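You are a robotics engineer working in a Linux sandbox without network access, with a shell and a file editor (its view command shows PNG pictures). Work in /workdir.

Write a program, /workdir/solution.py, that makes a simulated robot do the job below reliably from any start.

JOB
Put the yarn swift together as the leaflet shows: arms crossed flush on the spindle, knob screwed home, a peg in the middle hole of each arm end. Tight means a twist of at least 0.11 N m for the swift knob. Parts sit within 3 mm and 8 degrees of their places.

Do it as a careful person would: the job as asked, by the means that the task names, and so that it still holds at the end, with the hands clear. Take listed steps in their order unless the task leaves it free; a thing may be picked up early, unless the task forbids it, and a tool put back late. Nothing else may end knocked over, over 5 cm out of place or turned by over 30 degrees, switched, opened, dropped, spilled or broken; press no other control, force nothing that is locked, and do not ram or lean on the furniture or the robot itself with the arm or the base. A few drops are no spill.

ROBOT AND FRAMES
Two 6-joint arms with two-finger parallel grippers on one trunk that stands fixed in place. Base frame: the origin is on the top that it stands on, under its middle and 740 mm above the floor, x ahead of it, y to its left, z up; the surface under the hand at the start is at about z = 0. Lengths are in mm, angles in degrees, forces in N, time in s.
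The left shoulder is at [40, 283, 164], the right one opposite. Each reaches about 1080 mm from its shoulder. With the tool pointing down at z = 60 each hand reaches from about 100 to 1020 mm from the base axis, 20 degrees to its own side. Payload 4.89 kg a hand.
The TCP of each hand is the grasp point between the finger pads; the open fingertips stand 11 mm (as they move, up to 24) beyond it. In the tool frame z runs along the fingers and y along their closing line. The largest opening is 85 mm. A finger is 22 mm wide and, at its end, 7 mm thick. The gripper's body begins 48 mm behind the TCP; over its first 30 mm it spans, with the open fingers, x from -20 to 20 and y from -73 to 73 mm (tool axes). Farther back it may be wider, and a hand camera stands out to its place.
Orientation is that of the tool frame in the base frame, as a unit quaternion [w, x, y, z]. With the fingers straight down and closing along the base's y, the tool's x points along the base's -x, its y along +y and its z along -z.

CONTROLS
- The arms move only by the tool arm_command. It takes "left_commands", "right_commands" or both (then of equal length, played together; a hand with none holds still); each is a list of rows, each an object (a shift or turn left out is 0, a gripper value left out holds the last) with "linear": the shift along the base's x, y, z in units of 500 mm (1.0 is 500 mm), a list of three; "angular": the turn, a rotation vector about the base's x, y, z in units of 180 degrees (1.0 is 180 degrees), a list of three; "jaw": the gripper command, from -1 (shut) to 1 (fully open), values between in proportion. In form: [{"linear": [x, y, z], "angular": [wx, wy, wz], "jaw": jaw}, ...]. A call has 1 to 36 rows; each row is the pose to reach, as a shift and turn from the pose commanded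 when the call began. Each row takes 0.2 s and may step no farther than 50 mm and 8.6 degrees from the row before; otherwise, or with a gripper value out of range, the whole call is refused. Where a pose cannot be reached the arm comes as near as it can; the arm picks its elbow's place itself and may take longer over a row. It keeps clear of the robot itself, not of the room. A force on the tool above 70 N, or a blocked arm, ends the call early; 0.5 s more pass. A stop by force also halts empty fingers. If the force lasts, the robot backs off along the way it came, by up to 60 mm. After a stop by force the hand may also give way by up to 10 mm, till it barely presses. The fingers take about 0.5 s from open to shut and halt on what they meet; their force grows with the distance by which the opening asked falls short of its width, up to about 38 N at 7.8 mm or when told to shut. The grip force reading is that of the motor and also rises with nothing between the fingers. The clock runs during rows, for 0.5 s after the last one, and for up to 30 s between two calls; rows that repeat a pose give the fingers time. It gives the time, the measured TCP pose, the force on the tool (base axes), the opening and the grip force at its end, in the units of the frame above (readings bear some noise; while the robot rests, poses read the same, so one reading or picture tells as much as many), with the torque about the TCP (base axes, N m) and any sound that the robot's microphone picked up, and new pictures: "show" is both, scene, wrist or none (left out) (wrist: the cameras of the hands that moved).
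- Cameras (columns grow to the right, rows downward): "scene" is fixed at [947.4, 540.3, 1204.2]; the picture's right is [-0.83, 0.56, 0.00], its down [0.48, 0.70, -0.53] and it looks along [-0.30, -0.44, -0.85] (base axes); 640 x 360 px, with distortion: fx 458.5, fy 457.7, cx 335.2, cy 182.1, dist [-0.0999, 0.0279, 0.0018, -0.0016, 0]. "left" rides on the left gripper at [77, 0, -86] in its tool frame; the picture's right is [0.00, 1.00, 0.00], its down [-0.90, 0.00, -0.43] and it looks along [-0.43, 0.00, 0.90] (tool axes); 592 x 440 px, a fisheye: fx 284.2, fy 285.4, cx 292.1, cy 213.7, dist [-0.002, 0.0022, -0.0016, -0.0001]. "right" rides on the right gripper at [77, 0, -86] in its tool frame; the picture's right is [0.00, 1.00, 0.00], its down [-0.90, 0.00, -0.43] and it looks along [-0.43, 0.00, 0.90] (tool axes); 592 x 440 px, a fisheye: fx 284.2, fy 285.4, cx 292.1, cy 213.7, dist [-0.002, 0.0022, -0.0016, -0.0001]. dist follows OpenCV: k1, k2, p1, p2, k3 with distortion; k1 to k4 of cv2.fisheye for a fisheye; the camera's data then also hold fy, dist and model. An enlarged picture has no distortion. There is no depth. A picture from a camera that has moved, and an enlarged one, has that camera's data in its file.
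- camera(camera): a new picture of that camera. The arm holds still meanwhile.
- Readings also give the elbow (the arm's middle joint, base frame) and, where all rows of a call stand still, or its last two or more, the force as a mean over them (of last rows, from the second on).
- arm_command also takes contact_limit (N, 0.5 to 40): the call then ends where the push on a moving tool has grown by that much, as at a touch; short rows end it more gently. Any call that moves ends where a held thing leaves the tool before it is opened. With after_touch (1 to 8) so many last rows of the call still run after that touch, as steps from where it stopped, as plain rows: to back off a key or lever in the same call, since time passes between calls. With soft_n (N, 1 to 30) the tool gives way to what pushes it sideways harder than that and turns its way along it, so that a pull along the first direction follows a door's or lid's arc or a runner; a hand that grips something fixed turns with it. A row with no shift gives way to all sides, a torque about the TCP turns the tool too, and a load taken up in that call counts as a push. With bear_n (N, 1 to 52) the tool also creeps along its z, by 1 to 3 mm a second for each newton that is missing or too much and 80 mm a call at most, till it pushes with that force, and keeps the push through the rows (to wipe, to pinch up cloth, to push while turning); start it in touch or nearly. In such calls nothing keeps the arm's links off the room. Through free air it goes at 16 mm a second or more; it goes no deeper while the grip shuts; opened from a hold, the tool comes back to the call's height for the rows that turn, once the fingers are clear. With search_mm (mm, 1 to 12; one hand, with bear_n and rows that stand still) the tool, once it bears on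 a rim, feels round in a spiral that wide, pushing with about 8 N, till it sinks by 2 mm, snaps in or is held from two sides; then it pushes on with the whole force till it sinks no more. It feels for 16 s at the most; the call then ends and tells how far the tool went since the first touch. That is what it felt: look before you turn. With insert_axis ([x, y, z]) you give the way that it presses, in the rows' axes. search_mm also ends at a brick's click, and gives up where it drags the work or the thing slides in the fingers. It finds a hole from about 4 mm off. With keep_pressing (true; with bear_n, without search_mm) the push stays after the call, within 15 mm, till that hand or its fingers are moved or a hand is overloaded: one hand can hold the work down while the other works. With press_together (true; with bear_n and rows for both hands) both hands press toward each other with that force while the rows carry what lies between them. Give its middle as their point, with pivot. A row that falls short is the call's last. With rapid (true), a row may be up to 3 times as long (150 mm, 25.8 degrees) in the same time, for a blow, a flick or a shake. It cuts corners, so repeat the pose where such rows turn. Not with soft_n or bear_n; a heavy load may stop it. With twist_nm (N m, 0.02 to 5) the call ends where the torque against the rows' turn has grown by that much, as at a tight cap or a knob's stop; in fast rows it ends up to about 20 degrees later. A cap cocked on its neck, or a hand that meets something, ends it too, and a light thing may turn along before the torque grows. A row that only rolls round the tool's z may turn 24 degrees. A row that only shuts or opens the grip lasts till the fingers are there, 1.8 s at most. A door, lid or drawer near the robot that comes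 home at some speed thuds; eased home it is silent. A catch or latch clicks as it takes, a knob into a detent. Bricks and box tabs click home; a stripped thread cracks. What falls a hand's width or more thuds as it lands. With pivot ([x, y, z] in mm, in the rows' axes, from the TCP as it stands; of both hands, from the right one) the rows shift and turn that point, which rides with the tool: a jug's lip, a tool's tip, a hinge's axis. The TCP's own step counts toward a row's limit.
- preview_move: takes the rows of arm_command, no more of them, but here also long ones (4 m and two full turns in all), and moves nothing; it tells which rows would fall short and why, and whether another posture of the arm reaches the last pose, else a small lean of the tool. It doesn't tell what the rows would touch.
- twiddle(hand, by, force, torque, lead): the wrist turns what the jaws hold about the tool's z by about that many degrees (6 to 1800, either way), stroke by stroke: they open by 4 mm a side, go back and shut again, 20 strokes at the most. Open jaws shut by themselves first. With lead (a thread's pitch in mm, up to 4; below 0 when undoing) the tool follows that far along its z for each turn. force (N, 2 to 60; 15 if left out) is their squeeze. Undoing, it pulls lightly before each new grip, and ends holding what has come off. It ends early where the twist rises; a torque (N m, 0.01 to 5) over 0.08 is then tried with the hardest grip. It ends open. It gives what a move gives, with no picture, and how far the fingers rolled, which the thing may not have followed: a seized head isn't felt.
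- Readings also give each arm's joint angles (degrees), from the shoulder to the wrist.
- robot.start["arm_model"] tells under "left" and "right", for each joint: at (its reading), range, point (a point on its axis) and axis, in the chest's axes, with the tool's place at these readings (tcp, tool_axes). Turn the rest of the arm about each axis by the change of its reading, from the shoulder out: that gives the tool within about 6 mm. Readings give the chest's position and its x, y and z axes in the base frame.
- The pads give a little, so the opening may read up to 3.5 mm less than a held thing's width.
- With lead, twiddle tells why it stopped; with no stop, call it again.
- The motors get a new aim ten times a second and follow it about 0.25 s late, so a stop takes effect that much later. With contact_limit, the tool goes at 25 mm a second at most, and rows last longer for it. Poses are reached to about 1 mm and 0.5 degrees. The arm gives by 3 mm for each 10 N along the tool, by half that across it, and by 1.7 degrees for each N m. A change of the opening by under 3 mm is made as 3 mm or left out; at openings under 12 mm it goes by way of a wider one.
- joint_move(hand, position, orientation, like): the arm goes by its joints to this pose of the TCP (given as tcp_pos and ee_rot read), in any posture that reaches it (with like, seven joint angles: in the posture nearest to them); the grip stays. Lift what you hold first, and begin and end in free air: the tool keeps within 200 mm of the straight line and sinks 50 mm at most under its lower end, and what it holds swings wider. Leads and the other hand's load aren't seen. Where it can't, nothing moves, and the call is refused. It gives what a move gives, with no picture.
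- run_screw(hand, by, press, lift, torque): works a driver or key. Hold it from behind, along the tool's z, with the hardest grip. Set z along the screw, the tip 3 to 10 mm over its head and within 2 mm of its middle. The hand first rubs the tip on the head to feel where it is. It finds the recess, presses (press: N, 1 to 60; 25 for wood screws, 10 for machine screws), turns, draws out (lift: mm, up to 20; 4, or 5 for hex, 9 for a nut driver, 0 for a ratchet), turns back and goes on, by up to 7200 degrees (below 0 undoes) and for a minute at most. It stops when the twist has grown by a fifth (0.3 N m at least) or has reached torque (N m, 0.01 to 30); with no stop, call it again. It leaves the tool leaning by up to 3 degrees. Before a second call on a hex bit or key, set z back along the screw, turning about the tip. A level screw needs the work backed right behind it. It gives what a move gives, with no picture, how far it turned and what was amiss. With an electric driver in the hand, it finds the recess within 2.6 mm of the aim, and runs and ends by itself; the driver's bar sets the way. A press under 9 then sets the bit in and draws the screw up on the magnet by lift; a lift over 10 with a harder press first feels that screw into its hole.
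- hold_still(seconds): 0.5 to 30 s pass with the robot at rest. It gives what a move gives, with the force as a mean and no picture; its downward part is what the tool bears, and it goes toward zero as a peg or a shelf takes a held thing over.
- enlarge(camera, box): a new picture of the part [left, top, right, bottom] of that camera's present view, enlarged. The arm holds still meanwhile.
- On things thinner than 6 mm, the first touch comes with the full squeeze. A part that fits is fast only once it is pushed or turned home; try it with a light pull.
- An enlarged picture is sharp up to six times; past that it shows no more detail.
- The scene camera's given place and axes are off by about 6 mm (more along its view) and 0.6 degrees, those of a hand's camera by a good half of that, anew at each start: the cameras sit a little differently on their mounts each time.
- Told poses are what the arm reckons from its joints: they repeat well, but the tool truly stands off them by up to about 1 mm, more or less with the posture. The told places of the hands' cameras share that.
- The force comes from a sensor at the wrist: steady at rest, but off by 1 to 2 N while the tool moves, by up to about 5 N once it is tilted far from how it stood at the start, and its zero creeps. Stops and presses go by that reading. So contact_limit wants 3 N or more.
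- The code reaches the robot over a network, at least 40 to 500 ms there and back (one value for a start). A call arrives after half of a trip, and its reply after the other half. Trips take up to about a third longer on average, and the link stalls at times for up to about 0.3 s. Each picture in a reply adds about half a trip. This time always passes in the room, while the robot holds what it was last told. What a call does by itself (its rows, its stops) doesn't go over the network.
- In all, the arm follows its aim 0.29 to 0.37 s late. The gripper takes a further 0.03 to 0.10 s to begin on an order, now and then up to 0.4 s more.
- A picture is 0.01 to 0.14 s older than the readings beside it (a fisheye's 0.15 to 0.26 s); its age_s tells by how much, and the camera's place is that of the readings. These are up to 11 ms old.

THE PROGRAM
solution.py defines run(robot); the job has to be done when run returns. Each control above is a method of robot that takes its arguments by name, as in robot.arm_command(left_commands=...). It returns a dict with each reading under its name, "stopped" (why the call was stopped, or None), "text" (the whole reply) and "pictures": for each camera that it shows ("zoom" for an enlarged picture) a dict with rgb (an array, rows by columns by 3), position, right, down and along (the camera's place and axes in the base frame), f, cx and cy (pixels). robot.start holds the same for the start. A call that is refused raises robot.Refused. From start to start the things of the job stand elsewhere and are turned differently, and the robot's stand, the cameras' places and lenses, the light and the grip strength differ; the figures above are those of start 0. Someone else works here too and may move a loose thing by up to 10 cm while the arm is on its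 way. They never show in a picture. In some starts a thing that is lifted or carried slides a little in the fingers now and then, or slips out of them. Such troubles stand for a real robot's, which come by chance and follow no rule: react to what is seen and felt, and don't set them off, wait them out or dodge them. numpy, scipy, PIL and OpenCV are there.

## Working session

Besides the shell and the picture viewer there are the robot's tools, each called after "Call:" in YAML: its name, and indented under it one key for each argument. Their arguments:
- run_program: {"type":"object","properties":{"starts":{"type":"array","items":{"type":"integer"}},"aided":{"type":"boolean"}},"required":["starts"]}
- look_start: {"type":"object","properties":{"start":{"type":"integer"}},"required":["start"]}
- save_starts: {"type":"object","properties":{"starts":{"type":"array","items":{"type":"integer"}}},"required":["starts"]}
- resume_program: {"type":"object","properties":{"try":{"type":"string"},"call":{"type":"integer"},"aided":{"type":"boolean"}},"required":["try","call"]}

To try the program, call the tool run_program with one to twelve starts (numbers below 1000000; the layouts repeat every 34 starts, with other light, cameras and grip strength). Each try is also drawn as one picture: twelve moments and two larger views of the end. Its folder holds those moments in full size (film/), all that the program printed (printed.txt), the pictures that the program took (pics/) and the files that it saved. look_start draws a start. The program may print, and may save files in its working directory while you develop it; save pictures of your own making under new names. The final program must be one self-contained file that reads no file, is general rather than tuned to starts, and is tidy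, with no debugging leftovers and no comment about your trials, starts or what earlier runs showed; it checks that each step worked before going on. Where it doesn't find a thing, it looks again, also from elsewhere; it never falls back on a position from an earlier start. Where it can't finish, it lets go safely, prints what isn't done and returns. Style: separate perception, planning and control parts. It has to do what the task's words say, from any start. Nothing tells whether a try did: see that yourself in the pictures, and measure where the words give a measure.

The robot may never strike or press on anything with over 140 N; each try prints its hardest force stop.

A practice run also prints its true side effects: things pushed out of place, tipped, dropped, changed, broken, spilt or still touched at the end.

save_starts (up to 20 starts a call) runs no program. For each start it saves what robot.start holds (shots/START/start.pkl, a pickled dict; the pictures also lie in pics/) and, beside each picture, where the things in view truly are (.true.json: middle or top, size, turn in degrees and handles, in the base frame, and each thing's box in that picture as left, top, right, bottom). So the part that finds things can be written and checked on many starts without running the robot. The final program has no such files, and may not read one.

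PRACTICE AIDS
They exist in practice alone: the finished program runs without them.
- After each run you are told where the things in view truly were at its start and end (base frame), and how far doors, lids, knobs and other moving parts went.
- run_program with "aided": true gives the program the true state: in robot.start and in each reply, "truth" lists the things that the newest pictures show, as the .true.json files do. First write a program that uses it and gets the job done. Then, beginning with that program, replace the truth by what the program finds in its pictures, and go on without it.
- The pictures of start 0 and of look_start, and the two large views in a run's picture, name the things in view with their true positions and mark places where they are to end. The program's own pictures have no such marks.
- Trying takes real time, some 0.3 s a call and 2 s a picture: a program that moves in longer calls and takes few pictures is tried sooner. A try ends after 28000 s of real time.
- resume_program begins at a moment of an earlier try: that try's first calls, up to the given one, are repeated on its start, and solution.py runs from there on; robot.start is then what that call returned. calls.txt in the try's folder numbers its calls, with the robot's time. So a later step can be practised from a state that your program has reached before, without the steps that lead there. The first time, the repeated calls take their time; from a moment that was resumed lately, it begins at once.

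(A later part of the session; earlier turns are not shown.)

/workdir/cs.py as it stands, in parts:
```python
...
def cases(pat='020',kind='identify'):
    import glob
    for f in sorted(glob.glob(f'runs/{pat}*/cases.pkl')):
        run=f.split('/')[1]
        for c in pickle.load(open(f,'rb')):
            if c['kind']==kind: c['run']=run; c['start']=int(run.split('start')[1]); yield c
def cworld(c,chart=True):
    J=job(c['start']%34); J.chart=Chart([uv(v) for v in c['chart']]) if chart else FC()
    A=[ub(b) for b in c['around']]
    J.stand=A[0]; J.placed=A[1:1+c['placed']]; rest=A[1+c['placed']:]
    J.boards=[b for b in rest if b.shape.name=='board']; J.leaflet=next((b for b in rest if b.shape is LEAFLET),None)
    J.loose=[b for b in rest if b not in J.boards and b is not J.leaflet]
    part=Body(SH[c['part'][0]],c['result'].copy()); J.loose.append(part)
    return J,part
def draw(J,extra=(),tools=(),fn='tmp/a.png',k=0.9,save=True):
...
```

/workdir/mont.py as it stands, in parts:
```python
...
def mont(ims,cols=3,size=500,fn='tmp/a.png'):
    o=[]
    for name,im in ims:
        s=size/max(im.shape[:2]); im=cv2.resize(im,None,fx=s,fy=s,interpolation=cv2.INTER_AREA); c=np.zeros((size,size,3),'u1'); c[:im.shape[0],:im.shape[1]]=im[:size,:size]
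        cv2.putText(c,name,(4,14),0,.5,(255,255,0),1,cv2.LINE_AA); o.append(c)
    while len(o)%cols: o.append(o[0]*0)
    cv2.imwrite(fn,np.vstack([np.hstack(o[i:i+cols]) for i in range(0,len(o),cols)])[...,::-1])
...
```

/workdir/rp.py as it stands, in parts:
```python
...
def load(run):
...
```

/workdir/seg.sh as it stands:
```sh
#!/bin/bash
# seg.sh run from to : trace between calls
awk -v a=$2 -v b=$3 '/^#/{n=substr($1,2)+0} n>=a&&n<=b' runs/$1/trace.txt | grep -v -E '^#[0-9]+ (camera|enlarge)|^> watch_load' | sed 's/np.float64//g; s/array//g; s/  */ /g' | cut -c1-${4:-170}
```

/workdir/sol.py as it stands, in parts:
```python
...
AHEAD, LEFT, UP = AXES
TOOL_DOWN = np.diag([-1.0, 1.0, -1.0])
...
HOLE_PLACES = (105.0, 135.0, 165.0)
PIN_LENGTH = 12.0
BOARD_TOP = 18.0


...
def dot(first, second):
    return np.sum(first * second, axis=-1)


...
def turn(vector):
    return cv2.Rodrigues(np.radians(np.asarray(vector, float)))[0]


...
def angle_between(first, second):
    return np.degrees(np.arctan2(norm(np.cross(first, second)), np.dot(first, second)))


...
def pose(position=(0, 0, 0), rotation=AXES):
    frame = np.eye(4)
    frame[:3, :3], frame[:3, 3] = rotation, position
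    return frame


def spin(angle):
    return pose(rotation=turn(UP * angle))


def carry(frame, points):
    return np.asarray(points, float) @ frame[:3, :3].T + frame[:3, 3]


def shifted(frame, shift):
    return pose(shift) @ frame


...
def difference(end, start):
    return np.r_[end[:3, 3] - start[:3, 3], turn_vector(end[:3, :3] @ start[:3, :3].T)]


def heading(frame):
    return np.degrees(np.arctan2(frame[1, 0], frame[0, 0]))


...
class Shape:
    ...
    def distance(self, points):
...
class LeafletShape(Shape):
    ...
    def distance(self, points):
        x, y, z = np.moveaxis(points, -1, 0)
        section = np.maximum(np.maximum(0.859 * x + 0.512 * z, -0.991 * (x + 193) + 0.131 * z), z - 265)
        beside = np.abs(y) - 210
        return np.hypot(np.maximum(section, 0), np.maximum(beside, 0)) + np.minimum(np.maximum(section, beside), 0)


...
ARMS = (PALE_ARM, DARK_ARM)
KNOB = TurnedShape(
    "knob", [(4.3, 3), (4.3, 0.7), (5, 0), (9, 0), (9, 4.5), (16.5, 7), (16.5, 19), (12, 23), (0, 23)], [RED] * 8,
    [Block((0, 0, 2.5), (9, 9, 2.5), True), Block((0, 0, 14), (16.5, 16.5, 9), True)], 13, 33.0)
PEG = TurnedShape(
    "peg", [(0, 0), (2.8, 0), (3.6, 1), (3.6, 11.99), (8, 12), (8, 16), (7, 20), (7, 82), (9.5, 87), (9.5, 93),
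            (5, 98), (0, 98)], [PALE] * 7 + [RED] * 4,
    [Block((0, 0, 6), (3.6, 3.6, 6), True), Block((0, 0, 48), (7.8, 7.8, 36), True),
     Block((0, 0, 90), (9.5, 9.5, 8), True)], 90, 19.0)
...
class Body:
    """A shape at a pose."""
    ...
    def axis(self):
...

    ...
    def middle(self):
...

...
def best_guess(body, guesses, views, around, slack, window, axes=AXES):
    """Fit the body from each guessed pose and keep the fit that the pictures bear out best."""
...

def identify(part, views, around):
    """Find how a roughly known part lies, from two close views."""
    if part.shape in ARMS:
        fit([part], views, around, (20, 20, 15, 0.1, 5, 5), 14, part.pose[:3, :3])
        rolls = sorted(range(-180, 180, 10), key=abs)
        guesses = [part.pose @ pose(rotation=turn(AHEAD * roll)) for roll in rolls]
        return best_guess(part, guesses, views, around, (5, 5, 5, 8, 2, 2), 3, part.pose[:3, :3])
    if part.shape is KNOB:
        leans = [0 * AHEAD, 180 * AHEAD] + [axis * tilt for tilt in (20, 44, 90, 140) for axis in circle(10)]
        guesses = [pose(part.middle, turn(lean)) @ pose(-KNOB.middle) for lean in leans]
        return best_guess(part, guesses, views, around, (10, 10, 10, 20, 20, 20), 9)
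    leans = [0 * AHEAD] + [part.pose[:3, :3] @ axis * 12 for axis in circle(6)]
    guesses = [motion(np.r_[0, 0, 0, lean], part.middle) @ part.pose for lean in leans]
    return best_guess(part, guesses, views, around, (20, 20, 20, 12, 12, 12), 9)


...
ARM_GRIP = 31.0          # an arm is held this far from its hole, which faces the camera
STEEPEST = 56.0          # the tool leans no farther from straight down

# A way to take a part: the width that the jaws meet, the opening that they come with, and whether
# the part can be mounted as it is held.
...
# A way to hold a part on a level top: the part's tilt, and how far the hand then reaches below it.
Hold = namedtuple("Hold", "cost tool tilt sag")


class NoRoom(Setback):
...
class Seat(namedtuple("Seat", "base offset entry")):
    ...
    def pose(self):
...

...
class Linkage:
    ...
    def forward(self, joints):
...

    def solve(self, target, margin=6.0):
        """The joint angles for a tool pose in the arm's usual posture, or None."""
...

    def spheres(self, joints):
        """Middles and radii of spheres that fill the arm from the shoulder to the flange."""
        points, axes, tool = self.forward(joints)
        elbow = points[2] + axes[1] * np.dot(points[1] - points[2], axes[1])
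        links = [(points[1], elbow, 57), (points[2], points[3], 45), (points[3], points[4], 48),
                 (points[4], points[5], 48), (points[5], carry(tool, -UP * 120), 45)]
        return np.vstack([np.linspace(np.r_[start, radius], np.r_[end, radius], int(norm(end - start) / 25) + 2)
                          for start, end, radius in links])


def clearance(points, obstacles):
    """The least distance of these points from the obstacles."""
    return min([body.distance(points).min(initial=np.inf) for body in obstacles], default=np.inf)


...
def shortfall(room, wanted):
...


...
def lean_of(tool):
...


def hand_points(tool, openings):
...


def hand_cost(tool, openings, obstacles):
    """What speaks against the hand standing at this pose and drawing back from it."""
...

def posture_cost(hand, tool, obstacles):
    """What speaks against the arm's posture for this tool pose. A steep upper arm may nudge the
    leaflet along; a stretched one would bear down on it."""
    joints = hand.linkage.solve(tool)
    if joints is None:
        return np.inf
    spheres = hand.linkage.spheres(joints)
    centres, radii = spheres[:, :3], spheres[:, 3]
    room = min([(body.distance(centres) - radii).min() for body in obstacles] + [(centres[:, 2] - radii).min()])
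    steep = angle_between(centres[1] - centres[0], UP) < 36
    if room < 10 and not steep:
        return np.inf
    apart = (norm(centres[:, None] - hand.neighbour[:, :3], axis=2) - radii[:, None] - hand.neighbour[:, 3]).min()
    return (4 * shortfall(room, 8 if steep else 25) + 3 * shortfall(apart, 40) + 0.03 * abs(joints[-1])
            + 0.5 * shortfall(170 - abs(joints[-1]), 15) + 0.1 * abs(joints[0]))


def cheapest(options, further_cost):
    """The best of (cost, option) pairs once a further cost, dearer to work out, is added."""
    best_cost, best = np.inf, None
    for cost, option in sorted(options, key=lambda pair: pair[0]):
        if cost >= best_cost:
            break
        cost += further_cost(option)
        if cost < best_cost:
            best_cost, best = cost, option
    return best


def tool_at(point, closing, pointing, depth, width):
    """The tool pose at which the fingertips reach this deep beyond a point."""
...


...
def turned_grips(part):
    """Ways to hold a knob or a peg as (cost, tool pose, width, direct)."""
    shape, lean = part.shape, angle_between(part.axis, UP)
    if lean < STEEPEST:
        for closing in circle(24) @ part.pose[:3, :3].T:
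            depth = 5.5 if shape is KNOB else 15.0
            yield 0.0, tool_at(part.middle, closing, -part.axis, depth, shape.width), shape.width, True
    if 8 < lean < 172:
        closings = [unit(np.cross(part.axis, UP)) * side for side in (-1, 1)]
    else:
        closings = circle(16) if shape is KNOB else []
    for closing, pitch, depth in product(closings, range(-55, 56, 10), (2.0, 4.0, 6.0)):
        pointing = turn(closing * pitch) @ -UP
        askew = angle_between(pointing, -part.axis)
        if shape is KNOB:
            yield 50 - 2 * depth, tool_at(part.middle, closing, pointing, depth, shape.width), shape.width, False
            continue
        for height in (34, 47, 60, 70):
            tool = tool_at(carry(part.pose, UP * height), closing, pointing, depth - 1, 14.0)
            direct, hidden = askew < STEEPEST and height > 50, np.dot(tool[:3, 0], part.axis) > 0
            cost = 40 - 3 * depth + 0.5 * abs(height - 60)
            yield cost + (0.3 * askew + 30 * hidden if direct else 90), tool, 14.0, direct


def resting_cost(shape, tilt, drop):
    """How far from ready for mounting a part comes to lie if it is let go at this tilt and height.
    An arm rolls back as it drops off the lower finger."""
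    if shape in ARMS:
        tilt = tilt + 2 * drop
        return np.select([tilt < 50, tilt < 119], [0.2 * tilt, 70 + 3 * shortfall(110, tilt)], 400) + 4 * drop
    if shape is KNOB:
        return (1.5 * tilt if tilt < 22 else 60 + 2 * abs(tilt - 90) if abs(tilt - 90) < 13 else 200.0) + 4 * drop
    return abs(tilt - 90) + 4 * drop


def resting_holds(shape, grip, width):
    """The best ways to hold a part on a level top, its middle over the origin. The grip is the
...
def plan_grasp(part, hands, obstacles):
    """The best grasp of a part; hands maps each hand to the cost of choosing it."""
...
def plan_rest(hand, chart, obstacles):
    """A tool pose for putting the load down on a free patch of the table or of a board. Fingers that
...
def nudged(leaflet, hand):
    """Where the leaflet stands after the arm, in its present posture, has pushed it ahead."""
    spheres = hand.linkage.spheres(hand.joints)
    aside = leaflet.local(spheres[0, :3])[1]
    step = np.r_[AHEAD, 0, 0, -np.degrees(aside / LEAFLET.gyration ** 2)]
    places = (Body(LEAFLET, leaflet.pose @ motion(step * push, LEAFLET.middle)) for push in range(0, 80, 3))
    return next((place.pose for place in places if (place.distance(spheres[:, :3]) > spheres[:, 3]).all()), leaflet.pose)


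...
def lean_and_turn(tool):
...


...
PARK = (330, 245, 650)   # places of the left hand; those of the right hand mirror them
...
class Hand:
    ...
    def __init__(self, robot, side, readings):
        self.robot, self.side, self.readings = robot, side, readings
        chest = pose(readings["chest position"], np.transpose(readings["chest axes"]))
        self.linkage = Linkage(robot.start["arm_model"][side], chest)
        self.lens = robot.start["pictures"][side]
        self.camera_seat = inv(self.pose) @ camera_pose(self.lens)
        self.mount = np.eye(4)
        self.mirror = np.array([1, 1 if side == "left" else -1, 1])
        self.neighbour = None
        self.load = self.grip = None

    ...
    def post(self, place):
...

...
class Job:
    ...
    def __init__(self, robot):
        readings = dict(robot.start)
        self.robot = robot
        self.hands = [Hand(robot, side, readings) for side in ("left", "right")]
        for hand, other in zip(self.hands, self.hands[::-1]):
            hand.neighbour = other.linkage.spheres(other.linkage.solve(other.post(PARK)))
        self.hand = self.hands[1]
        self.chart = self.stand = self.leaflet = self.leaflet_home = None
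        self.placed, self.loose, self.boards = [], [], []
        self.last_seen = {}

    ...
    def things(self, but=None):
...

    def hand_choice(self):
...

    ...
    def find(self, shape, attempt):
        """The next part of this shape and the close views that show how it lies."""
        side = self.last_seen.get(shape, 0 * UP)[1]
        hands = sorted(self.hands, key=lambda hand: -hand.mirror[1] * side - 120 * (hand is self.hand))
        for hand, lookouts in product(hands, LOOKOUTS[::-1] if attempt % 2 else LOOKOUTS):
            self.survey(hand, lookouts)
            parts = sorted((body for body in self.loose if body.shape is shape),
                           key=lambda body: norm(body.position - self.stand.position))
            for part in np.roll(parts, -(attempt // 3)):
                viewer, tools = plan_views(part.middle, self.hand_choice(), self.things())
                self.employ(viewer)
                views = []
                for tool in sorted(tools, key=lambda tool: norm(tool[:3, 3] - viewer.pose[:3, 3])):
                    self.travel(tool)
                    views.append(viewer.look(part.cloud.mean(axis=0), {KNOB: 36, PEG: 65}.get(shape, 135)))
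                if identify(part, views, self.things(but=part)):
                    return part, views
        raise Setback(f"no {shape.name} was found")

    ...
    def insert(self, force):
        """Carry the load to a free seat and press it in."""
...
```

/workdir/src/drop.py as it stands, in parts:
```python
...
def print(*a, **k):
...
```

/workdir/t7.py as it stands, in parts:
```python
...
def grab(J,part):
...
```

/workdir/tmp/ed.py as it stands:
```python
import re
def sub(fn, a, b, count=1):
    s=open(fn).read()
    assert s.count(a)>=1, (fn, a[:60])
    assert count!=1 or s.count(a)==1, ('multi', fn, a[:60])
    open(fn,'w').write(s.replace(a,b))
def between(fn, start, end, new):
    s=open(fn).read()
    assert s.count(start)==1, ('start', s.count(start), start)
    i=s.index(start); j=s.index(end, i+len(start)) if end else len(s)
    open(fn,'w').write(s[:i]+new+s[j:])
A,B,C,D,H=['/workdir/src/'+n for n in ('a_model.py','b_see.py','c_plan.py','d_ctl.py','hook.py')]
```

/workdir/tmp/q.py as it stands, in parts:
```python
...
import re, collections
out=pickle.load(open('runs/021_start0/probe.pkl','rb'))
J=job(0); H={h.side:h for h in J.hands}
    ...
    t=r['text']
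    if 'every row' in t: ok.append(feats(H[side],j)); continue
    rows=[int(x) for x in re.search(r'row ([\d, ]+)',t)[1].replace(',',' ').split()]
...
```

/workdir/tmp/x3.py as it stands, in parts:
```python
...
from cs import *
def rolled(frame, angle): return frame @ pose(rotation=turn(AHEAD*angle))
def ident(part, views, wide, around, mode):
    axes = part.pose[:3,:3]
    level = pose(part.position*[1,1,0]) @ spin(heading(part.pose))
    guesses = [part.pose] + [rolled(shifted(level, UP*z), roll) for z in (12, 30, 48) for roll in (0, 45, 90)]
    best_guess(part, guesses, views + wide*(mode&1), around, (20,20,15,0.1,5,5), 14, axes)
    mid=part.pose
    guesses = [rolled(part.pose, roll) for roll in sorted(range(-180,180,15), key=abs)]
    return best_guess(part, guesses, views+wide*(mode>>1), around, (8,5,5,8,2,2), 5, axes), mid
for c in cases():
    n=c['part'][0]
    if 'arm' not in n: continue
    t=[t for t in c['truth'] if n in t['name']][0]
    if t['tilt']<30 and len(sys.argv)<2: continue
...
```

```bash
cd /workdir && cat > tmp/e1.py <<'E'
from ed import *
between(B,'def identify(part, views, around):','    if part.shape is KNOB:','''def rolled(frame, angle):
    return frame @ pose(rotation=turn(AHEAD * angle))


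def identify(part, views, wide_views, around):
    """Find how a roughly known part lies, from two close views. An arm's ends show in the wide ones."""
    if part.shape in ARMS:
        axes, level = part.pose[:3, :3], pose(part.position * [1, 1, 0]) @ spin(heading(part.pose))
        guesses = [rolled(shifted(level, UP * height), roll) for height, roll in product((12, 30, 48), (0, 45, 90))]
        best_guess(part, [part.pose] + guesses, views + wide_views, around, (20, 20, 15, 0.1, 5, 5), 14, axes)
        guesses = [rolled(part.pose, roll) for roll in sorted(range(-180, 180, 15), key=abs)]
        return best_guess(part, guesses, views, around, (8, 5, 5, 8, 2, 2), 5, axes)
''')
sub(D,'identify(part, views, self.things(but=part))','identify(part, views, self.chart.views, self.things(but=part))')
E
(cd tmp && python3 e1.py); cat > tmp/x4.py <<'E'
import sys; sys.path.insert(0,'/workdir')
from cs import *
ims=[]
for c in cases():
    if c['part'][0]=='knob' and ((c['start']==30 and 250<c['call']<262) or (c['start'],c['call'])==(9,451)):
        J,part=cworld(c); print(ps(part))
        g,_=grab(J,part); print(g.hand.side,ps(g.tool),lean_and_turn(g.tool),g.direct)
        for h in resting_holds(KNOB,g.hand.grip,g.width): print(h.cost,lean_of(h.tool),h.tilt,h.sag, hand_cost(shifted(h.tool,[500,300,h.sag]),(33,44),[]))
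        try: t=plan_rest(g.hand,J.chart,J.things()); print(ps(t))
        except Setback as e: print(e); t=None
        ims.append(('',draw(J,[part],[g.tool],k=.6,save=False)[...,::-1]))
mont(ims,1,840)
E
python3 tmp/x4.py; ./seg.sh 020_start30 254 270 200 | head -50
```

```text
[626.44 341.47  18.08] h0.0 tilt[-0.1  0. ]
right [626.45 331.66  45.11] h-90.0 tilt[-145.    0.] (array([35., -0.,  0.]), np.float64(90.0)) False
3.2251916450704936 36.0 0.9501277633803291 0.0 4.03395830343289
4.725341095516255 33.0 2.0502273970108362 0.0 1.2564729851808139
7.874914995114362 39.0 3.949943330076241 0.0 2.977949671886009
there is no room to put the knob down
[453.73   6.95  22.2 ] h0.0 tilt[127.9 126.5]
right [444.81   6.93  28.35] h180.0 tilt[  0. 155.] (array([ -0., -25.,   0.]), np.float64(-3.508354649267438e-15)) False
65.14564200295287 66.0 89.07717899852356 0.0 0.0
67.3043524280148 63.0 92.0771762140074 0.0 0.0
71.29563642451025 69.0 86.07718178774488 0.0 0.0
[370.59  16.31  26.3 ] h-60.0 tilt[101.3  58.5]
#255 t580.0 r n7 [649.0, 215.4, 205.2] j6=38.3 F[-0.73, -0.13, 1.17] T[0.05, -0.09, 0.0] w39.2 g0.0 
 best: knob [626.44 341.47 18.08] h0.0 t[-0.1 0. ] o0.93 e0.97 n342
> pick knob
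 plan_grasp: right [626.4 331.7 45.1] [([35., -0., 0.]), (90.0)] direct False
#257 t599.3 r n19 [626.2, 296.6, 94.9] j6=-48.3 F[0.12, -0.11, 0.05] T[0.04, 0.02, 0.01] w49.3 g0.0 
 fit: knobx1 [626.56 341.22 18.33] h-0.0 t[0.1 0.1] o0.97 e0.96 n171
#259 t601.8 r n3 [626.6, 304.0, 84.6] j6=-48.4 F[0.36, 0.62, 0.02] T[-0.07, 0.09, 0.04] w49.3 g0.0 
#260 t605.1 r n11 [626.8, 329.1, 47.6] j6=-46.3 F[0.32, 0.29, -0.13] T[-0.05, 0.04, 0.03] w49.3 g0.1 
 fit: knobx1 [626.56 340.77 18.18] h-0.0 t[0.2 0.1] o0.88 e0.98 n169
#262 t607.5 r n3 [626.4, 331.7, 44.6] j6=-46.2 F[0.45, -0.35, -0.21] T[0.08, 0.08, 0.04] w49.3 g0.0 
#263 t609.4 r n3 [626.7, 331.5, 44.4] j6=-46.2 F[0.38, 0.01, -0.22] T[-0.02, 0.08, 0.03] w32.9 g34.5 
> lift 
#264 t611.9 r n7 [626.6, 318.9, 63.0] j6=-47.0 F[0.02, 0.19, -0.43] T[0.0, -0.02, -0.03] w32.9 g34.7 
 fit: knobx1 [626.19 328.54 36.8 ] h0.0 t[0.1 0.2] o0.90 e0.95 n116
 watch_load: [ -7.2 0.45 -26.97] h-90.1 t[ 0.3 35. ]
> put_down 
! plan_rest: there is no room to put the knob down
! put_down: there is no room to put the knob down
! mount: there is no room to put the knob down
> free_hand 
> put_down 
! plan_rest: there is no room to put the knob down
! put_down: there is no room to put the knob down
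! free_hand: there is no room to put the knob down
> free_hand 
> put_down 
! plan_rest: there is no room to put the knob down
! put_down: there is no room to put the knob down
! free_hand: there is no room to put the knob down
> free_hand 
#266 t634.3 r n10 [626.7, 319.1, 44.4] j6=-46.9 F[0.4, 0.0, 0.6] T[-0.01, 0.03, 0.01] w32.9 g34.8 
#267 t636.2 r n3 [626.6, 319.1, 44.4] j6=-46.9 F[0.14, 0.03, 0.31] T[-0.03, 0.05, 0.01] w43.8 g0.1 
#268 t638.9 r n8 [626.5, 292.6, 80.7] j6=-48.5 F[0.0, 0.1, -0.24] T[0.02, 0.01, 0.0] w43.8 g0.0 
> mount knob
> survey 
#269 t645.0 r n25 [329.8, -244.7, 650.2] j6=8.4 F[-1.36, -0.32, 0.93] T[-0.04, -0.11, 0.0] w43.8 g0.1 
#270 t648.6 l n13 [419.8, 130.1, 329.7] j6=22.0 F[-0.19, -0.47, -0.32] T[0.04, -0.09, 0.02] w85.0 g0.0 
```

```bash
cd /workdir && cat > tmp/x5.py <<'E'
import sys; sys.path.insert(0,'/workdir')
from cs import *
for c in cases('020_start30'):
    if c['part'][0]=='knob' and (250<c['call']<262):
        J,part=cworld(c); ob=J.things(but=part)
        for cost,tool,w,d in list(turned_grips(part))[:24:2]:
            print(cost,round(heading(tool)),round(hand_cost(tool,(w,w+16),ob),1),round(hand_cost(tool,(w,w+8),ob),1),[round(posture_cost(h,tool,ob),1) for h in J.hands])
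        draw(J,[part])
E
python3 tmp/x5.py
```

```text
0.0 90 2.7 2.6 [np.float64(163.2), inf]
0.0 120 1.6 1.5 [np.float64(162.5), inf]
0.0 150 3.9 3.9 [np.float64(161.3), inf]
0.0 -180 6.3 6.3 [np.float64(160.4), inf]
0.0 -150 4.0 4.0 [np.float64(160.9), inf]
0.0 -120 1.5 1.4 [np.float64(162.0), inf]
0.0 -90 2.7 2.6 [np.float64(162.7), inf]
0.0 -60 1.6 1.5 [np.float64(163.8), inf]
0.0 -30 0.0 0.0 [np.float64(164.7), inf]
0.0 0 0.0 0.0 [inf, inf]
0.0 30 0.0 0.0 [np.float64(165.5), inf]
0.0 60 1.5 1.4 [np.float64(164.2), inf]
```

View /workdir/tmp/a.png

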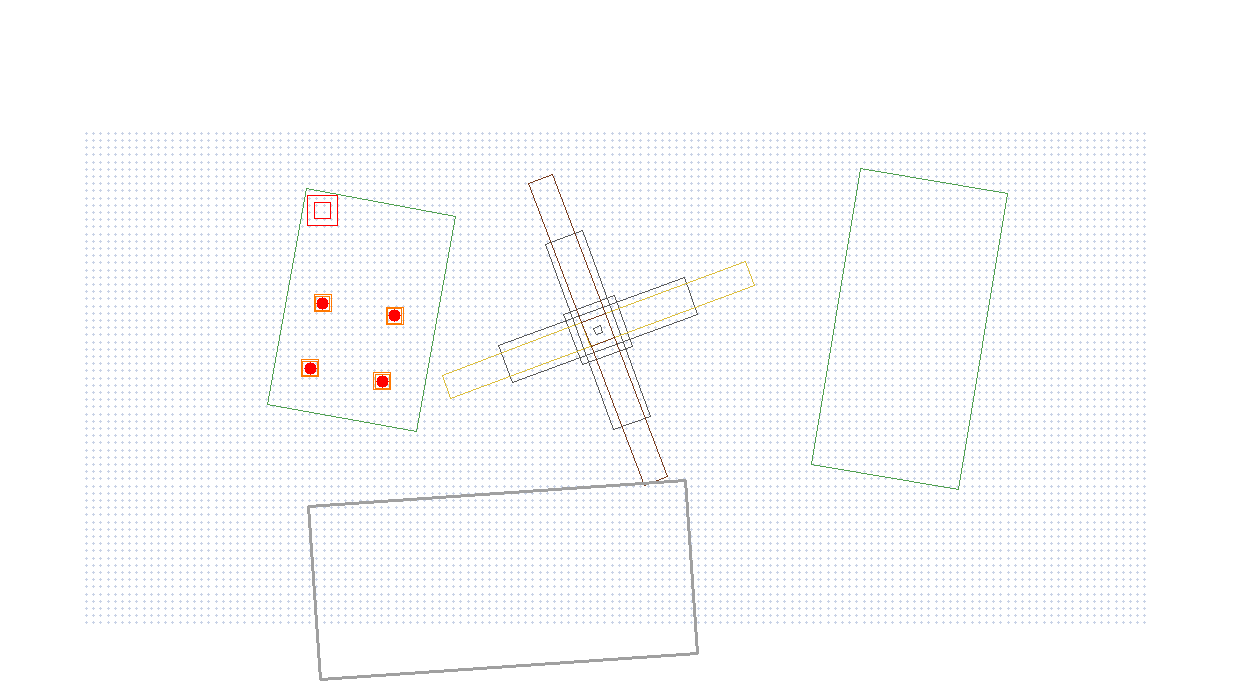

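```bash
cd /workdir && cat > tmp/e2.py <<'E'
from ed import *
between(C,'    def spheres(self, joints):','def clearance(','''    def limbs(self, joints):
        """Rows of middles and radii of the spheres that fill the arm, from its foot to the flange."""
        points, axes, tool = self.forward(joints)
        elbow = points[2] + axes[1] * np.dot(points[1] - points[2], axes[1])

        def tube(radius, *corners):
            return np.vstack([np.linspace(np.r_[start, radius], np.r_[end, radius], int(norm(end - start) / 25) + 2)
                              for start, end in zip(corners, corners[1:])])

        return Limbs(tube(57, points[0] * [1, 1, 0], np.r_[points[0][:2], points[1][2]], points[1]),
                     tube(57, points[1], elbow), tube(45, points[2], points[3]),
                     tube(48, *points[3:], carry(tool, -UP * 120)))


def gap_between(spheres, others):
    return (norm(spheres[:, None, :3] - others[:, :3], axis=2) - spheres[:, None, 3] - others[:, 3]).min()


''')
sub(C,'''Hold = namedtuple("Hold", "cost tool tilt sag")
''','''Hold = namedtuple("Hold", "cost tool tilt sag")
Limbs = namedtuple("Limbs", "column upper fore wrist")
''')
between(C,'def posture_cost(','def cheapest(','''def posture_cost(hand, tool, obstacles):
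    """What speaks against the arm's posture for this tool pose. A steep upper arm may nudge the
    leaflet along; a stretched one would bear down on it."""
    joints = hand.linkage.solve(tool)
    if joints is None or abs(joints[4]) > 140 or any(norm(difference(tool, other) / NEARBY) < 1 for other in hand.barred):
        return np.inf
    limbs = hand.linkage.limbs(joints)
    outer = np.vstack([limbs.fore, limbs.wrist])
    upper_room, room = (min([(body.distance(spheres[:, :3]) - spheres[:, 3]).min() for body in obstacles]
                            + [(spheres[:, 2] - spheres[:, 3]).min()]) for spheres in (limbs.upper, outer))
    steep = angle_between(limbs.upper[-1, :3] - limbs.upper[0, :3], UP) < 36
    folded = gap_between(limbs.wrist, np.vstack([limbs.column, limbs.upper]))
    if room < 10 or (upper_room < 10 and not steep) or folded < 45 or limbs.wrist[:, 0].min() < 110:
        return np.inf
    apart = gap_between(np.vstack([limbs.upper, outer]), hand.neighbour)
    return (4 * max(shortfall(upper_room, 8 if steep else 25), shortfall(room, 25)) + 2 * shortfall(folded, 110)
            + 3 * shortfall(apart, 40) + 0.03 * abs(joints[-1]) + 0.5 * shortfall(170 - abs(joints[-1]), 15)
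            + 0.1 * abs(joints[0]))


def reach_cost(hand, point, obstacles):
    """What speaks against this hand pointing straight down at a point."""
    return min(posture_cost(hand, pose(point) @ spin(yaw) @ pose(rotation=TOOL_DOWN), obstacles) for yaw in (-60, 60))


''')
sub(C,'''STEEPEST = 56.0          # the tool leans no farther from straight down
''','''STEEPEST = 56.0          # the tool leans no farther from straight down
NEARBY = np.array([70, 70, 70, 25, 25, 40])      # the step within which two tool poses are much the same
''')
sub(C,'''    spheres = hand.linkage.spheres(hand.joints)
    aside''','''    spheres = hand.linkage.limbs(hand.joints).upper
    aside''')
sub(D,'hand.neighbour = other.linkage.spheres(other.linkage.solve(other.post(PARK)))','hand.neighbour = np.vstack(other.linkage.limbs(other.linkage.solve(other.post(PARK))))')
sub(D,'''        self.neighbour = None
''','''        self.neighbour, self.barred = None, []
''')
between(C,'    for closing, pitch, depth in product(closings, range(-55, 56, 10), (2.0, 4.0, 6.0)):','def resting_cost(','''    for closing, pitch in product(closings, range(-55, 56, 10)):
        pointing = turn(closing * pitch) @ -UP
        askew = angle_between(pointing, -part.axis)
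        if shape is KNOB:
            for depth in (2.0, 4.0, 6.0):
                yield 50 - 2 * depth, tool_at(part.middle, closing, pointing, depth, shape.width), shape.width, False
        elif 30 < askew < 150:
            # The lowest corner of the pads reaches this far beyond the peg's axis.
            for height, corner in product((36, 48, 62), (4.5, 6.2, 9.0)):
                depth = (corner - 11 * abs(np.cos(np.radians(askew)))) / np.sin(np.radians(askew))
                tool = tool_at(carry(part.pose, UP * height), closing, pointing, depth, SHAFT)
                direct, hidden = askew < STEEPEST and height > 45, np.dot(tool[:3, 0], part.axis) > 0
                cost = 52 - 3 * corner + 0.5 * (62 - height)
                yield cost + (abs(askew - 45) + 30 * hidden if direct else 120), tool, SHAFT, direct


''')
sub(A,'''PIN_LENGTH = 12.0
''','''PIN_LENGTH = 12.0
SHAFT = 14.0             # a peg's width below its head
''')
E
(cd tmp && python3 e2.py); cat > tmp/x6.py <<'E'
import sys; sys.path.insert(0,'/workdir')
from cs import *
import pickle
J=job(0)
P=pickle.load(open('runs/021_start0/probe.pkl','rb'))
from collections import Counter
C=Counter()
for side,poses,j,r in P:
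    h=J.hands[side=='right']; ok='every row' in r['text']; c=posture_cost(h,poses[-1],[])
    C[ok,'inf' if c==np.inf else 'hi' if c>60 else 'mid' if c>25 else 'lo']+=1
    if not ok and c<np.inf: print(round(c),poses[-1][:3,3].round(),j.round(),r['text'][:150].replace('\n',' '))
print(C)
for c in cases():
    if c['part'][0]=='peg' and c['ok']:
        b=Body(PEG,c['result'])
        if angle_between(b.axis,UP)<4 or (c['start']==1 and c['call']>800): continue
        J,part=cworld(c,False); t0=time.time()
        try: g=plan_grasp(part,J.hand_choice(),J.things(but=part)); s=f'{g.hand.side} lean{lean_of(g.tool):.0f} direct {g.direct} open {g.opening} low {hand_points(g.tool,[14])[:,2].min():.1f}'
        except NoRoom: s='NO ROOM'
        print(c['start'],c['call'],part.middle.round(),s,f'{time.time()-t0:.1f}s')
E
python3 tmp/x6.py
```

```text
6 [414.  39. 171.] [ 49.  31.  77.  80. 114. -31.] right hand would fall short: row 5, 6 (row 5: the arm would meet the other arm; short by 16.0 mm and 4.0 degrees; no clear posture reaches the last po
5 [ 476. -199.  169.] [ 44.  56.  30.  60.  84. -20.] left hand would fall short: row 4, 5 (row 4: the arm would meet the other arm; short by 86.0 mm and 14.0 degrees; no clear posture reaches the last po
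7 [441. 146.  88.] [ 48.  65.  28.  47. 100.  67.] right hand would fall short: row 3, 4 (row 3: the arm would meet the other arm; short by 165.0 mm and 16.0 degrees; no clear posture reaches the last 
10 [309.  68.  62.] [  52.   11.  131.  145.  117. -148.] left hand would fall short: row 10, 11 (row 10: joint 6 at its end (1 is at the shoulder); short by 6.0 mm and 37.0 degrees; another posture of the ar
5 [293.  70. 121.] [50. 44. 65. 54. 90. 14.] right hand would fall short: row 3, 4, 5 (row 3: the arm would meet the other arm; short by 25.0 mm and 3.0 degrees; no clear posture reaches the last
10 [269. -99. 141.] [  53.   10.  115.  135.   88. -153.] left hand would fall short: row 10, 11, 12 (row 10: joint 6 at its end (1 is at the shoulder); short by 6.0 mm and 40.0 degrees; another posture of th
9 [ 272. -108.   55.] [  48.   21.  131.  181.   75. -153.] left hand would fall short: row 10, 11, 12 (row 10: joint 6 at its end (1 is at the shoulder); short by 6.0 mm and 37.0 degrees; another posture of th
11 [335. 171. 153.] [  67.   34.   82.  103.  131. -130.] right hand would fall short: row 10, 11, 12 (row 10: joint 6 at its end (1 is at the shoulder); short by 9.0 mm and 52.0 degrees; another posture of t
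14 [316. -86. 103.] [  30.   -7.  146.  160.   83. -166.] right hand would fall short: row 10, 11 (row 10: joint 6 at its end (1 is at the shoulder); short by 4.0 mm and 20.0 degrees; another posture of the a
9 [ 305. -143.   88.] [  49.    3.  136.  136.  125. -152.] right hand would fall short: row 10, 11, 12 (row 10: joint 6 at its end (1 is at the shoulder); short by 4.0 mm and 34.0 degrees; another posture of t
14 [313.  36. 118.] [  35.    1.  126.  128.   81. -167.] left hand would fall short: row 10, 11 (row 10: joint 6 at its end (1 is at the shoulder); short by 4.0 mm and 23.0 degrees; another posture of the ar
9 [ 440. -425.   84.] [-54.   3. 139. 101.  46. 126.] right hand would fall short: row 10, 11, 12 (row 10: joint 6 at its end (1 is at the shoulder); short by 6.0 mm and 50.0 degrees; another posture of t
8 [350. 183. 137.] [ 51.  52.  44.  57.  85. -89.] right hand would fall short: row 6, 7, 8, 9 (row 6: the arm would meet the other arm; short by 36.0 mm and 10.0 degrees; no clear posture reaches the 
9 [484. 497. 188.] [-49. -10. 127. 106.  56. 151.] left hand would fall short: row 10, 11, 12 (row 10: joint 6 at its end (1 is at the shoulder); short by 5.0 mm and 37.0 degrees; another posture of th
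16 [ 398. -201.  129.] [  47.   37.   71.   98.   79. -167.] left hand would fall short: row 10, 11, 12 (row 10: joint 6 at its end (1 is at the shoulder); short by 7.0 mm and 36.0 degrees; another posture of th
6 [466. 233.  27.] [ 55.  76.  14.  57. 114.  27.] right hand would fall short: row 2, 3, 4 (row 2: the arm would meet the other arm; short by 29.0 mm and 3.0 degrees; no clear posture reaches the last
8 [442. 203. 184.] [ 52.  37.  65. 100. 103. 104.] right hand would fall short: row 3, 4 (row 3: the arm would meet the other arm; short by 97.0 mm and 10.0 degrees; no clear posture reaches the last p
12 [ 438. -451.  175.] [-35. -19. 133. 117.  76. 162.] right hand would fall short: row 10, 11 (row 10: joint 6 at its end (1 is at the shoulder); short by 3.0 mm and 21.0 degrees; another posture of the a
7 [459. 241.  57.] [ 60.  59.  47.  87. 126. -44.] right hand would fall short: row 5, 6, 7 (row 5: the arm would meet the other arm; short by 70.0 mm and 14.0 degrees; another posture of the arm reach
9 [444.  84. 191.] [ 48.  36.  64.  75. 111. 138.] right hand would fall short: row 5, 6 (row 5: the arm would meet the other arm; short by 61.0 mm and 14.0 degrees; no clear posture reaches the last p
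12 [465. -95. 168.] [  39.   21.   93.  121.   86. -162.] left hand would fall short: row 10, 11 (row 10: joint 6 at its end (1 is at the shoulder); short by 4.0 mm and 28.0 degrees; another posture of the ar
19 [418. 462. 113.] [-64. -15. 147. 106.  45. 144.] left hand would fall short: row 10, 11, 12 (row 10: joint 6 at its end (1 is at the shoulder); short by 4.0 mm and 40.0 degrees; another posture of th
13 [ 435. -120.  126.] [  59.   53.   54.   58.  137. -160.] left hand would fall short: row 10, 11, 12, 13, 14 (row 10: joint 6 at its end (1 is at the shoulder); short by 6.0 mm and 47.0 degrees; another postu
6 [490. 180.  66.] [42. 46. 65. 99. 85. 53.] right hand would fall short: row 2, 3 (row 2: the arm would meet the other arm; short by 101.0 mm and 3.0 degrees; no clear posture reaches the last p
9 [401.  58.  87.] [  43.   23.  100.  119.   93. -152.] right hand would fall short: row 10, 11 (row 10: joint 6 at its end (1 is at the shoulder); short by 6.0 mm and 32.0 degrees; another posture of the a
45 [322. 406.  40.] [-54. -11. 150. 108.  70. 134.] left hand would fall short: row 10, 11 (row 10: the arm would meet the robot's body; short by 13.0 mm and 143.0 degrees; another posture of the arm re
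4 [470.  94.  97.] [42. 53. 48. 61. 97. -1.] right hand would fall short: row 3, 4 (row 3: the arm would meet the other arm; short by 31.0 mm and 4.0 degrees; no clear posture reaches the last po
7 [ 508. -264.  111.] [  24.   31.   96.   77.  137. -145.] right hand would fall short: row 10, 11 (row 10: joint 6 at its end (1 is at the shoulder); short by 3.0 mm and 34.0 degrees; another posture of the a
15 [505.  60. 130.] [  38.   60.   31.   43.   96. -168.] right hand would fall short: row 10, 11, 12 (row 10: the arm would meet the other arm; short by 12.0 mm and 113.0 degrees; another posture of the arm 
5 [395. 196.  51.] [45. 66. 33. 51. 73. -3.] right hand would fall short: row 3, 4, 5 (row 3: the arm would meet the other arm; short by 38.0 mm and 4.0 degrees; no clear posture reaches the last
8 [ 265. -123.  143.] [  38.  -17.  139.  131.   97. -155.] right hand would fall short: row 10, 11 (row 10: joint 6 at its end (1 is at the shoulder); short by 5.0 mm and 27.0 degrees; another posture of the a
11 [307. 160. 170.] [  46.   18.  127.  192.   67. -159.] right hand would fall short: row 10, 11, 12 (row 10: joint 6 at its end (1 is at the shoulder); short by 7.0 mm and 35.0 degrees; another posture of t
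13 [326. 170.  25.] [  63.   60.   49.   62.  117. -159.] right hand would fall short: row 9, 10 (row 9: the arm would meet the other arm; short by 40.0 mm and 17.0 degrees; another posture of the arm reaches
5 [471. 151. 118.] [ 43.  34.  78. 110.  90.  26.] right hand would fall short: row 2, 3 (row 2: the arm would meet the other arm; short by 56.0 mm and 2.0 degrees; no clear posture reaches the last po
11 [485.  44.  87.] [  36.   27.   95.  120.   92. -160.] right hand would fall short: row 10, 11 (row 10: joint 6 at its end (1 is at the shoulder); short by 4.0 mm and 24.0 degrees; another posture of the a
10 [388.  74. 170.] [  40.   -0.  124.  137.  108. -158.] left hand would fall short: row 10, 11 (row 10: joint 6 at its end (1 is at the shoulder); short by 4.0 mm and 23.0 degrees; another posture of the ar
10 [270. 158. 196.] [  60.   21.   86.  101.   96. -132.] right hand would fall short: row 10, 11 (row 10: joint 6 at its end (1 is at the shoulder); short by 11.0 mm and 52.0 degrees; another posture of the 
10 [498.  49. 122.] [  30.   55.   47.   40.   97. -159.] left hand would fall short: row 10, 11 (row 10: joint 6 at its end (1 is at the shoulder); short by 3.0 mm and 37.0 degrees; another posture of the ar
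17 [274.  87.  94.] [  52.   56.   54.   41.   88. -168.] right hand would fall short: row 8, 9, 10, 11, 12, 13 (row 8: the arm would meet the other arm; short by 11.0 mm and 5.0 degrees; no clear posture rea
8 [497. 199.  93.] [ 46.  45.  63. 102.  94. 103.] right hand would fall short: row 3, 4 (row 3: the arm would meet the other arm; short by 67.0 mm and 7.0 degrees; no clear posture reaches the last po
10 [286. 198. 113.] [  52.   22.  111.  155.   73. -155.] right hand would fall short: row 10, 11, 12 (row 10: joint 6 at its end (1 is at the shoulder); short by 7.0 mm and 40.0 degrees; another posture of t
6 [462. 172. 174.] [ 53.  45.  53.  80. 115.  36.] right hand would fall short: row 2, 3 (row 2: the arm would meet the other arm; short by 47.0 mm and 4.0 degrees; no clear posture reaches the last po
8 [519. 144. 189.] [ 54.  41.  66.  97. 137. -92.] right hand would fall short: row 7, 8, 9 (row 7: the arm would meet the other arm; short by 8.0 mm and 3.0 degrees; no clear posture reaches the last 
9 [337.  95.  96.] [ 59.  45.  66.  67. 115. -91.] right hand would fall short: row 7, 8, 9, 10 (row 7: the arm would meet the other arm; short by 24.0 mm and 8.0 degrees; no clear posture reaches the 
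5 [347. -27. 129.] [ 40.  41.  72.  50.  94. -43.] right hand would fall short: row 6, 7 (row 6: the arm would meet the other arm; short by 46.0 mm and 13.0 degrees; no clear posture reaches the last p
6 [342. 232. 184.] [ 54.  32.  72. 100.  84. -27.] right hand would fall short: row 4, 5 (row 4: the arm would meet the other arm; short by 33.0 mm and 5.0 degrees; no clear posture reaches the last po
6 [393.  81. 146.] [40. 40. 64. 64. 80. 65.] right hand would fall short: row 3, 4 (row 3: the arm would meet the other arm; short by 40.0 mm and 5.0 degrees; no clear posture reaches the last po
7 [ 281. -198.  184.] [ 69.  33.  73.  93. 120. -16.] left hand would fall short: row 5, 6 (row 5: the arm would meet the other arm; short by 7.0 mm and 1.0 degrees; no clear posture reaches the last pose
7 [482.  27. 103.] [ 43.  54.  50.  53. 112.  81.] right hand would fall short: row 3, 4 (row 3: the arm would meet the other arm; short by 43.0 mm and 7.0 degrees; no clear posture reaches the last po
106 [312. 243. 178.] [-43. -37. 146.  65.  46. -50.] left hand would fall short: row 4 (row 4: the arm would meet the robot's body; short by 3.0 mm and 1.0 degrees; no clear posture reaches the last pose
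10 [ 366. -181.   47.] [  67.   58.   54.   67.  136. -118.] left hand would fall short: row 10, 11, 12 (row 10: joint 6 at its end (1 is at the shoulder); short by 8.0 mm and 57.0 degrees; another posture of th
9 [462. 468. 146.] [-43.  16. 108.  70.  64. 141.] left hand would fall short: row 10, 11, 12 (row 10: joint 6 at its end (1 is at the shoulder); short by 6.0 mm and 53.0 degrees; another posture of th
Counter({(True, 'lo'): 474, (False, 'lo'): 50, (True, 'inf'): 29, (True, 'hi'): 19, (False, 'inf'): 16, (True, 'mid'): 16, (False, 'mid'): 1, (False, 'hi'): 1})
1 432 [ 419. -184.    8.] left lean45 direct True open 30.0 low 3.6 0.1s
1 454 [ 445. -147.   10.] left lean45 direct True open 30.0 low 4.2 0.3s
1 509 [459.  34.   8.] right lean35 direct True open 30.0 low 3.1 0.2s
1 534 [461.  61.   8.] right lean35 direct True open 30.0 low 1.8 0.1s
1 586 [ 360. -209.    8.] right lean45 direct True open 30.0 low 2.9 0.0s
1 612 [ 379. -199.    9.] left lean35 direct True open 30.0 low 2.8 0.1s
1 623 [ 488. -236.   10.] right lean15 direct False open 30.0 low 3.2 0.3s
1 648 [ 420. -224.   10.] right lean5 direct False open 30.0 low 3.3 0.2s
1 697 [ 420. -220.   11.] right lean5 direct False open 30.0 low 4.1 0.6s
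1 721 [376. -12.  61.] right lean5 direct True open 30.0 low 31.7 0.3s
1 742 [481.  47.   8.] right lean35 direct True open 30.0 low 1.8 0.1s
1 775 [ 419. -220.    9.] right lean5 direct False open 30.0 low 2.6 0.3s
1 799 [ 420. -220.    8.] right lean5 direct False open 30.0 low 3.1 0.4s
13 583 [321. -91.   9.] right lean5 direct False open 30.0 low 2.3 1.0s
13 608 [380.  79.   9.] right lean5 direct False open 30.0 low 2.9 0.6s
13 654 [381.  80.   9.] right lean5 direct False open 30.0 low 2.5 0.5s
13 680 [379.  79.  10.] right lean5 direct False open 30.0 low 3.0 0.5s
13 735 [ 408. -179.   10.] NO ROOM 0.9s
13 743 [ 409. -179.    8.] NO ROOM 0.6s
13 751 [ 409. -179.    9.] NO ROOM 0.8s
13 759 [380.  80.   9.] right lean5 direct False open 30.0 low 2.3 0.6s
13 783 [380.  80.  10.] right lean5 direct False open 30.0 low 3.6 0.6s
13 807 [380.  80.   8.] right lean5 direct False open 30.0 low 3.2 0.8s
13 854 [ 408. -179.   10.] NO ROOM 1.0s
13 862 [480.  70.   9.] right lean5 direct False open 30.0 low 3.4 0.8s
13 884 [460.  40.   9.] left lean35 direct True open 30.0 low 2.5 0.1s
13 902 [ 408. -179.   10.] NO ROOM 1.1s
13 911 [452.  28.   8.] left lean35 direct True open 30.0 low 3.4 0.1s
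13 936 [305. -18.  10.] NO ROOM 1.1s
13 949 [ 409. -179.    8.] NO ROOM 0.6s
13 957 [305. -18.   9.] NO ROOM 1.1s
13 982 [460.  40.  10.] left lean35 direct True open 30.0 low 3.1 0.1s
30 767 [542.  89.   9.] right lean35 direct True open 30.0 low 4.6 1.1s
30 793 [ 461. -138.   10.] right lean35 direct True open 30.0 low 3.1 0.1s
30 815 [ 394. -174.    9.] right lean45 direct True open 30.0 low 3.1 0.0s
30 872 [450. 258.  95.] right lean16 direct True open 35.0 low 76.0 0.2s
30 961 [326. 115.   8.] right lean25 direct False open 30.0 low 3.5 1.4s
30 1015 [ 360. -119.    9.] right lean35 direct True open 30.0 low 2.3 0.5s
9 749 [430.  -8.  10.] left lean35 direct True open 30.0 low 2.8 0.1s
9 769 [429. -13.   9.] left lean35 direct True open 30.0 low 2.4 0.2s
9 910 [ 627. -158.  129.] left lean5 direct True open 35.0 low 112.7 0.3s
9 992 [482. 148.  27.] left lean45 direct True open 30.0 low 20.4 0.1s
```

```bash
cd /workdir && cat > tmp/x7.py <<'E'
import sys; sys.path.insert(0,'/workdir')
from cs import *
ims=[]
for c in cases():
    if (c['start'],c['call']) in ((1,775),(13,735),(13,936),(13,608)):
        J,part=cworld(c,False); ob=J.things(but=part)
        G=sorted([g for g in turned_grips(part) if g[3]],key=lambda g:g[0])[:40]
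        seen=set()
        for cost,t,w,d in G:
            key=(round(lean_of(t)),t[2,0]>0)
            if key in seen: continue
            seen.add(key); print(c['start'],c['call'],key,round(cost),round(hand_cost(t,(14,30),ob)) if hand_cost(t,(14,30),ob)<1e9 else 'inf',[np.round(posture_cost(h,t,ob)) for h in J.hands],[h.linkage.solve(t,-90).round() if h.linkage.solve(t,-90) is not None else None for h in J.hands])
        ims.append((str(c['call']),draw(J,[part],[G[0][1]],k=.6,save=False)[60:,80:760,::-1]))
mont(ims,2,680)
E
python3 tmp/x7.py; cat mont.py
```

```text
1 775 (45, np.True_) 26 inf [np.float64(inf), np.float64(inf)] [array([42., 58., 51., 73., 62., 32.]), array([  7.,  27., 108.,  90.,  85.,   5.])]
1 775 (35, np.True_) 34 inf [np.float64(inf), np.float64(inf)] [array([43., 53., 60., 86., 67., 38.]), array([  8.,  20., 115., 101.,  86.,   6.])]
1 775 (55, np.True_) 36 inf [np.float64(inf), np.float64(inf)] [array([40., 66., 40., 58., 58., 26.]), array([  7.,  33., 101.,  80.,  85.,   4.])]
1 775 (45, np.False_) 56 inf [np.float64(inf), np.float64(inf)] [array([  42.,   59.,   51.,   73.,   62., -148.]), array([   7.,   27.,  108.,   90.,   85., -175.])]
1 775 (35, np.False_) 64 inf [np.float64(inf), np.float64(inf)] [array([  43.,   53.,   60.,   86.,   67., -142.]), array([   8.,   21.,  115.,  101.,   86., -174.])]
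1 775 (55, np.False_) 66 inf [np.float64(inf), np.float64(inf)] [array([  40.,   65.,   40.,   58.,   58., -154.]), array([   7.,   33.,  101.,   80.,   85., -176.])]
13 608 (45, np.True_) 26 inf [np.float64(inf), np.float64(inf)] [array([  38.,   33.,  146.,  221.,  106., -163.]), array([  59.,   36.,  113.,  164.,  133., -112.])]
13 608 (35, np.True_) 34 inf [np.float64(inf), np.float64(inf)] [array([  36.,   24.,  143.,  201.,  102., -163.]), array([  56.,   33.,  112.,  158.,  123., -113.])]
13 608 (55, np.True_) 36 inf [np.float64(inf), np.float64(inf)] [array([  40.,   44.,  145.,  242.,  111., -165.]), array([  62.,   41.,  113.,  171.,  143., -111.])]
13 608 (45, np.False_) 56 inf [np.float64(inf), np.float64(inf)] [array([ 38.,  33., 146., 221., 106.,  17.]), array([ 59.,  36., 113., 164., 133.,  68.])]
13 608 (35, np.False_) 64 inf [np.float64(inf), np.float64(inf)] [array([ 36.,  24., 143., 200., 102.,  17.]), array([ 56.,  33., 112., 158., 123.,  67.])]
13 608 (55, np.False_) 66 inf [np.float64(inf), np.float64(inf)] [array([ 40.,  44., 145., 242., 110.,  15.]), array([ 62.,  41., 112., 171., 143.,  69.])]
13 735 (45, np.True_) 26 inf [np.float64(63.0), np.float64(188.0)] [array([ 60.,  53.,  65.,  90., 127., -49.]), array([ -7.,  24., 157., 201.,  49., 119.])]
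13 735 (35, np.True_) 34 inf [np.float64(inf), np.float64(inf)] [array([ 58.,  48.,  71., 101., 120., -56.]), array([ -0.,  15., 153., 186.,  60., 124.])]
13 735 (55, np.True_) 36 inf [np.float64(inf), np.float64(inf)] [array([ 62.,  58.,  57.,  77., 133., -41.]), array([-14.,  38., 161., 218.,  38., 115.])]
13 735 (45, np.False_) 56 inf [np.float64(65.0), np.float64(187.0)] [array([ 60.,  53.,  65.,  90., 127., 131.]), array([ -7.,  24., 157., 201.,  49., -61.])]
13 735 (35, np.False_) 64 inf [np.float64(inf), np.float64(inf)] [array([ 58.,  48.,  71., 101., 120., 124.]), array([ -0.,  15., 153., 186.,  60., -56.])]
13 735 (55, np.False_) 66 inf [np.float64(inf), np.float64(inf)] [array([ 62.,  58.,  56.,  77., 133., 139.]), array([-14.,  38., 161., 218.,  38., -65.])]
13 936 (45, np.True_) 26 inf [np.float64(inf), np.float64(inf)] [array([  51.,   34.,  141.,  218.,  104., -166.]), array([ 62.,  26., 124., 147., 135., -85.])]
13 936 (35, np.True_) 34 inf [np.float64(inf), np.float64(inf)] [array([  50.,   26.,  138.,  198.,  100., -165.]), array([ 57.,  22., 126., 149., 125., -91.])]
13 936 (55, np.True_) 36 inf [np.float64(inf), np.float64(inf)] [array([  53.,   43.,  141.,  238.,  107., -167.]), array([ 65.,  31., 122., 143., 144., -77.])]
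13 936 (45, np.False_) 56 inf [np.float64(inf), np.float64(inf)] [array([ 51.,  34., 141., 218., 104.,  14.]), array([ 62.,  26., 124., 147., 135.,  95.])]
13 936 (35, np.False_) 64 inf [np.float64(inf), np.float64(inf)] [array([ 50.,  26., 138., 198., 100.,  15.]), array([ 57.,  22., 126., 149., 125.,  89.])]
13 936 (55, np.False_) 66 inf [np.float64(inf), np.float64(inf)] [array([ 53.,  43., 141., 238., 107.,  13.]), array([ 65.,  31., 122., 143., 144., 103.])]
import pickle,sys,numpy as np,cv2
def mont(ims,cols=3,size=500,fn='tmp/a.png'):
    o=[]
    for name,im in ims:
        s=size/max(im.shape[:2]); im=cv2.resize(im,None,fx=s,fy=s,interpolation=cv2.INTER_AREA); c=np.zeros((size,size,3),'u1'); c[:im.shape[0],:im.shape[1]]=im[:size,:size]
        cv2.putText(c,name,(4,14),0,.5,(255,255,0),1,cv2.LINE_AA); o.append(c)
    while len(o)%cols: o.append(o[0]*0)
    cv2.imwrite(fn,np.vstack([np.hstack(o[i:i+cols]) for i in range(0,len(o),cols)])[...,::-1])
if __name__=='__main__':
    L={l[0]:l for l in pickle.load(open(sys.argv[1]+'/log.pkl','rb'))}
    mont([(n,L[n][3]['rgb']) for n in sys.argv[2:]])
```

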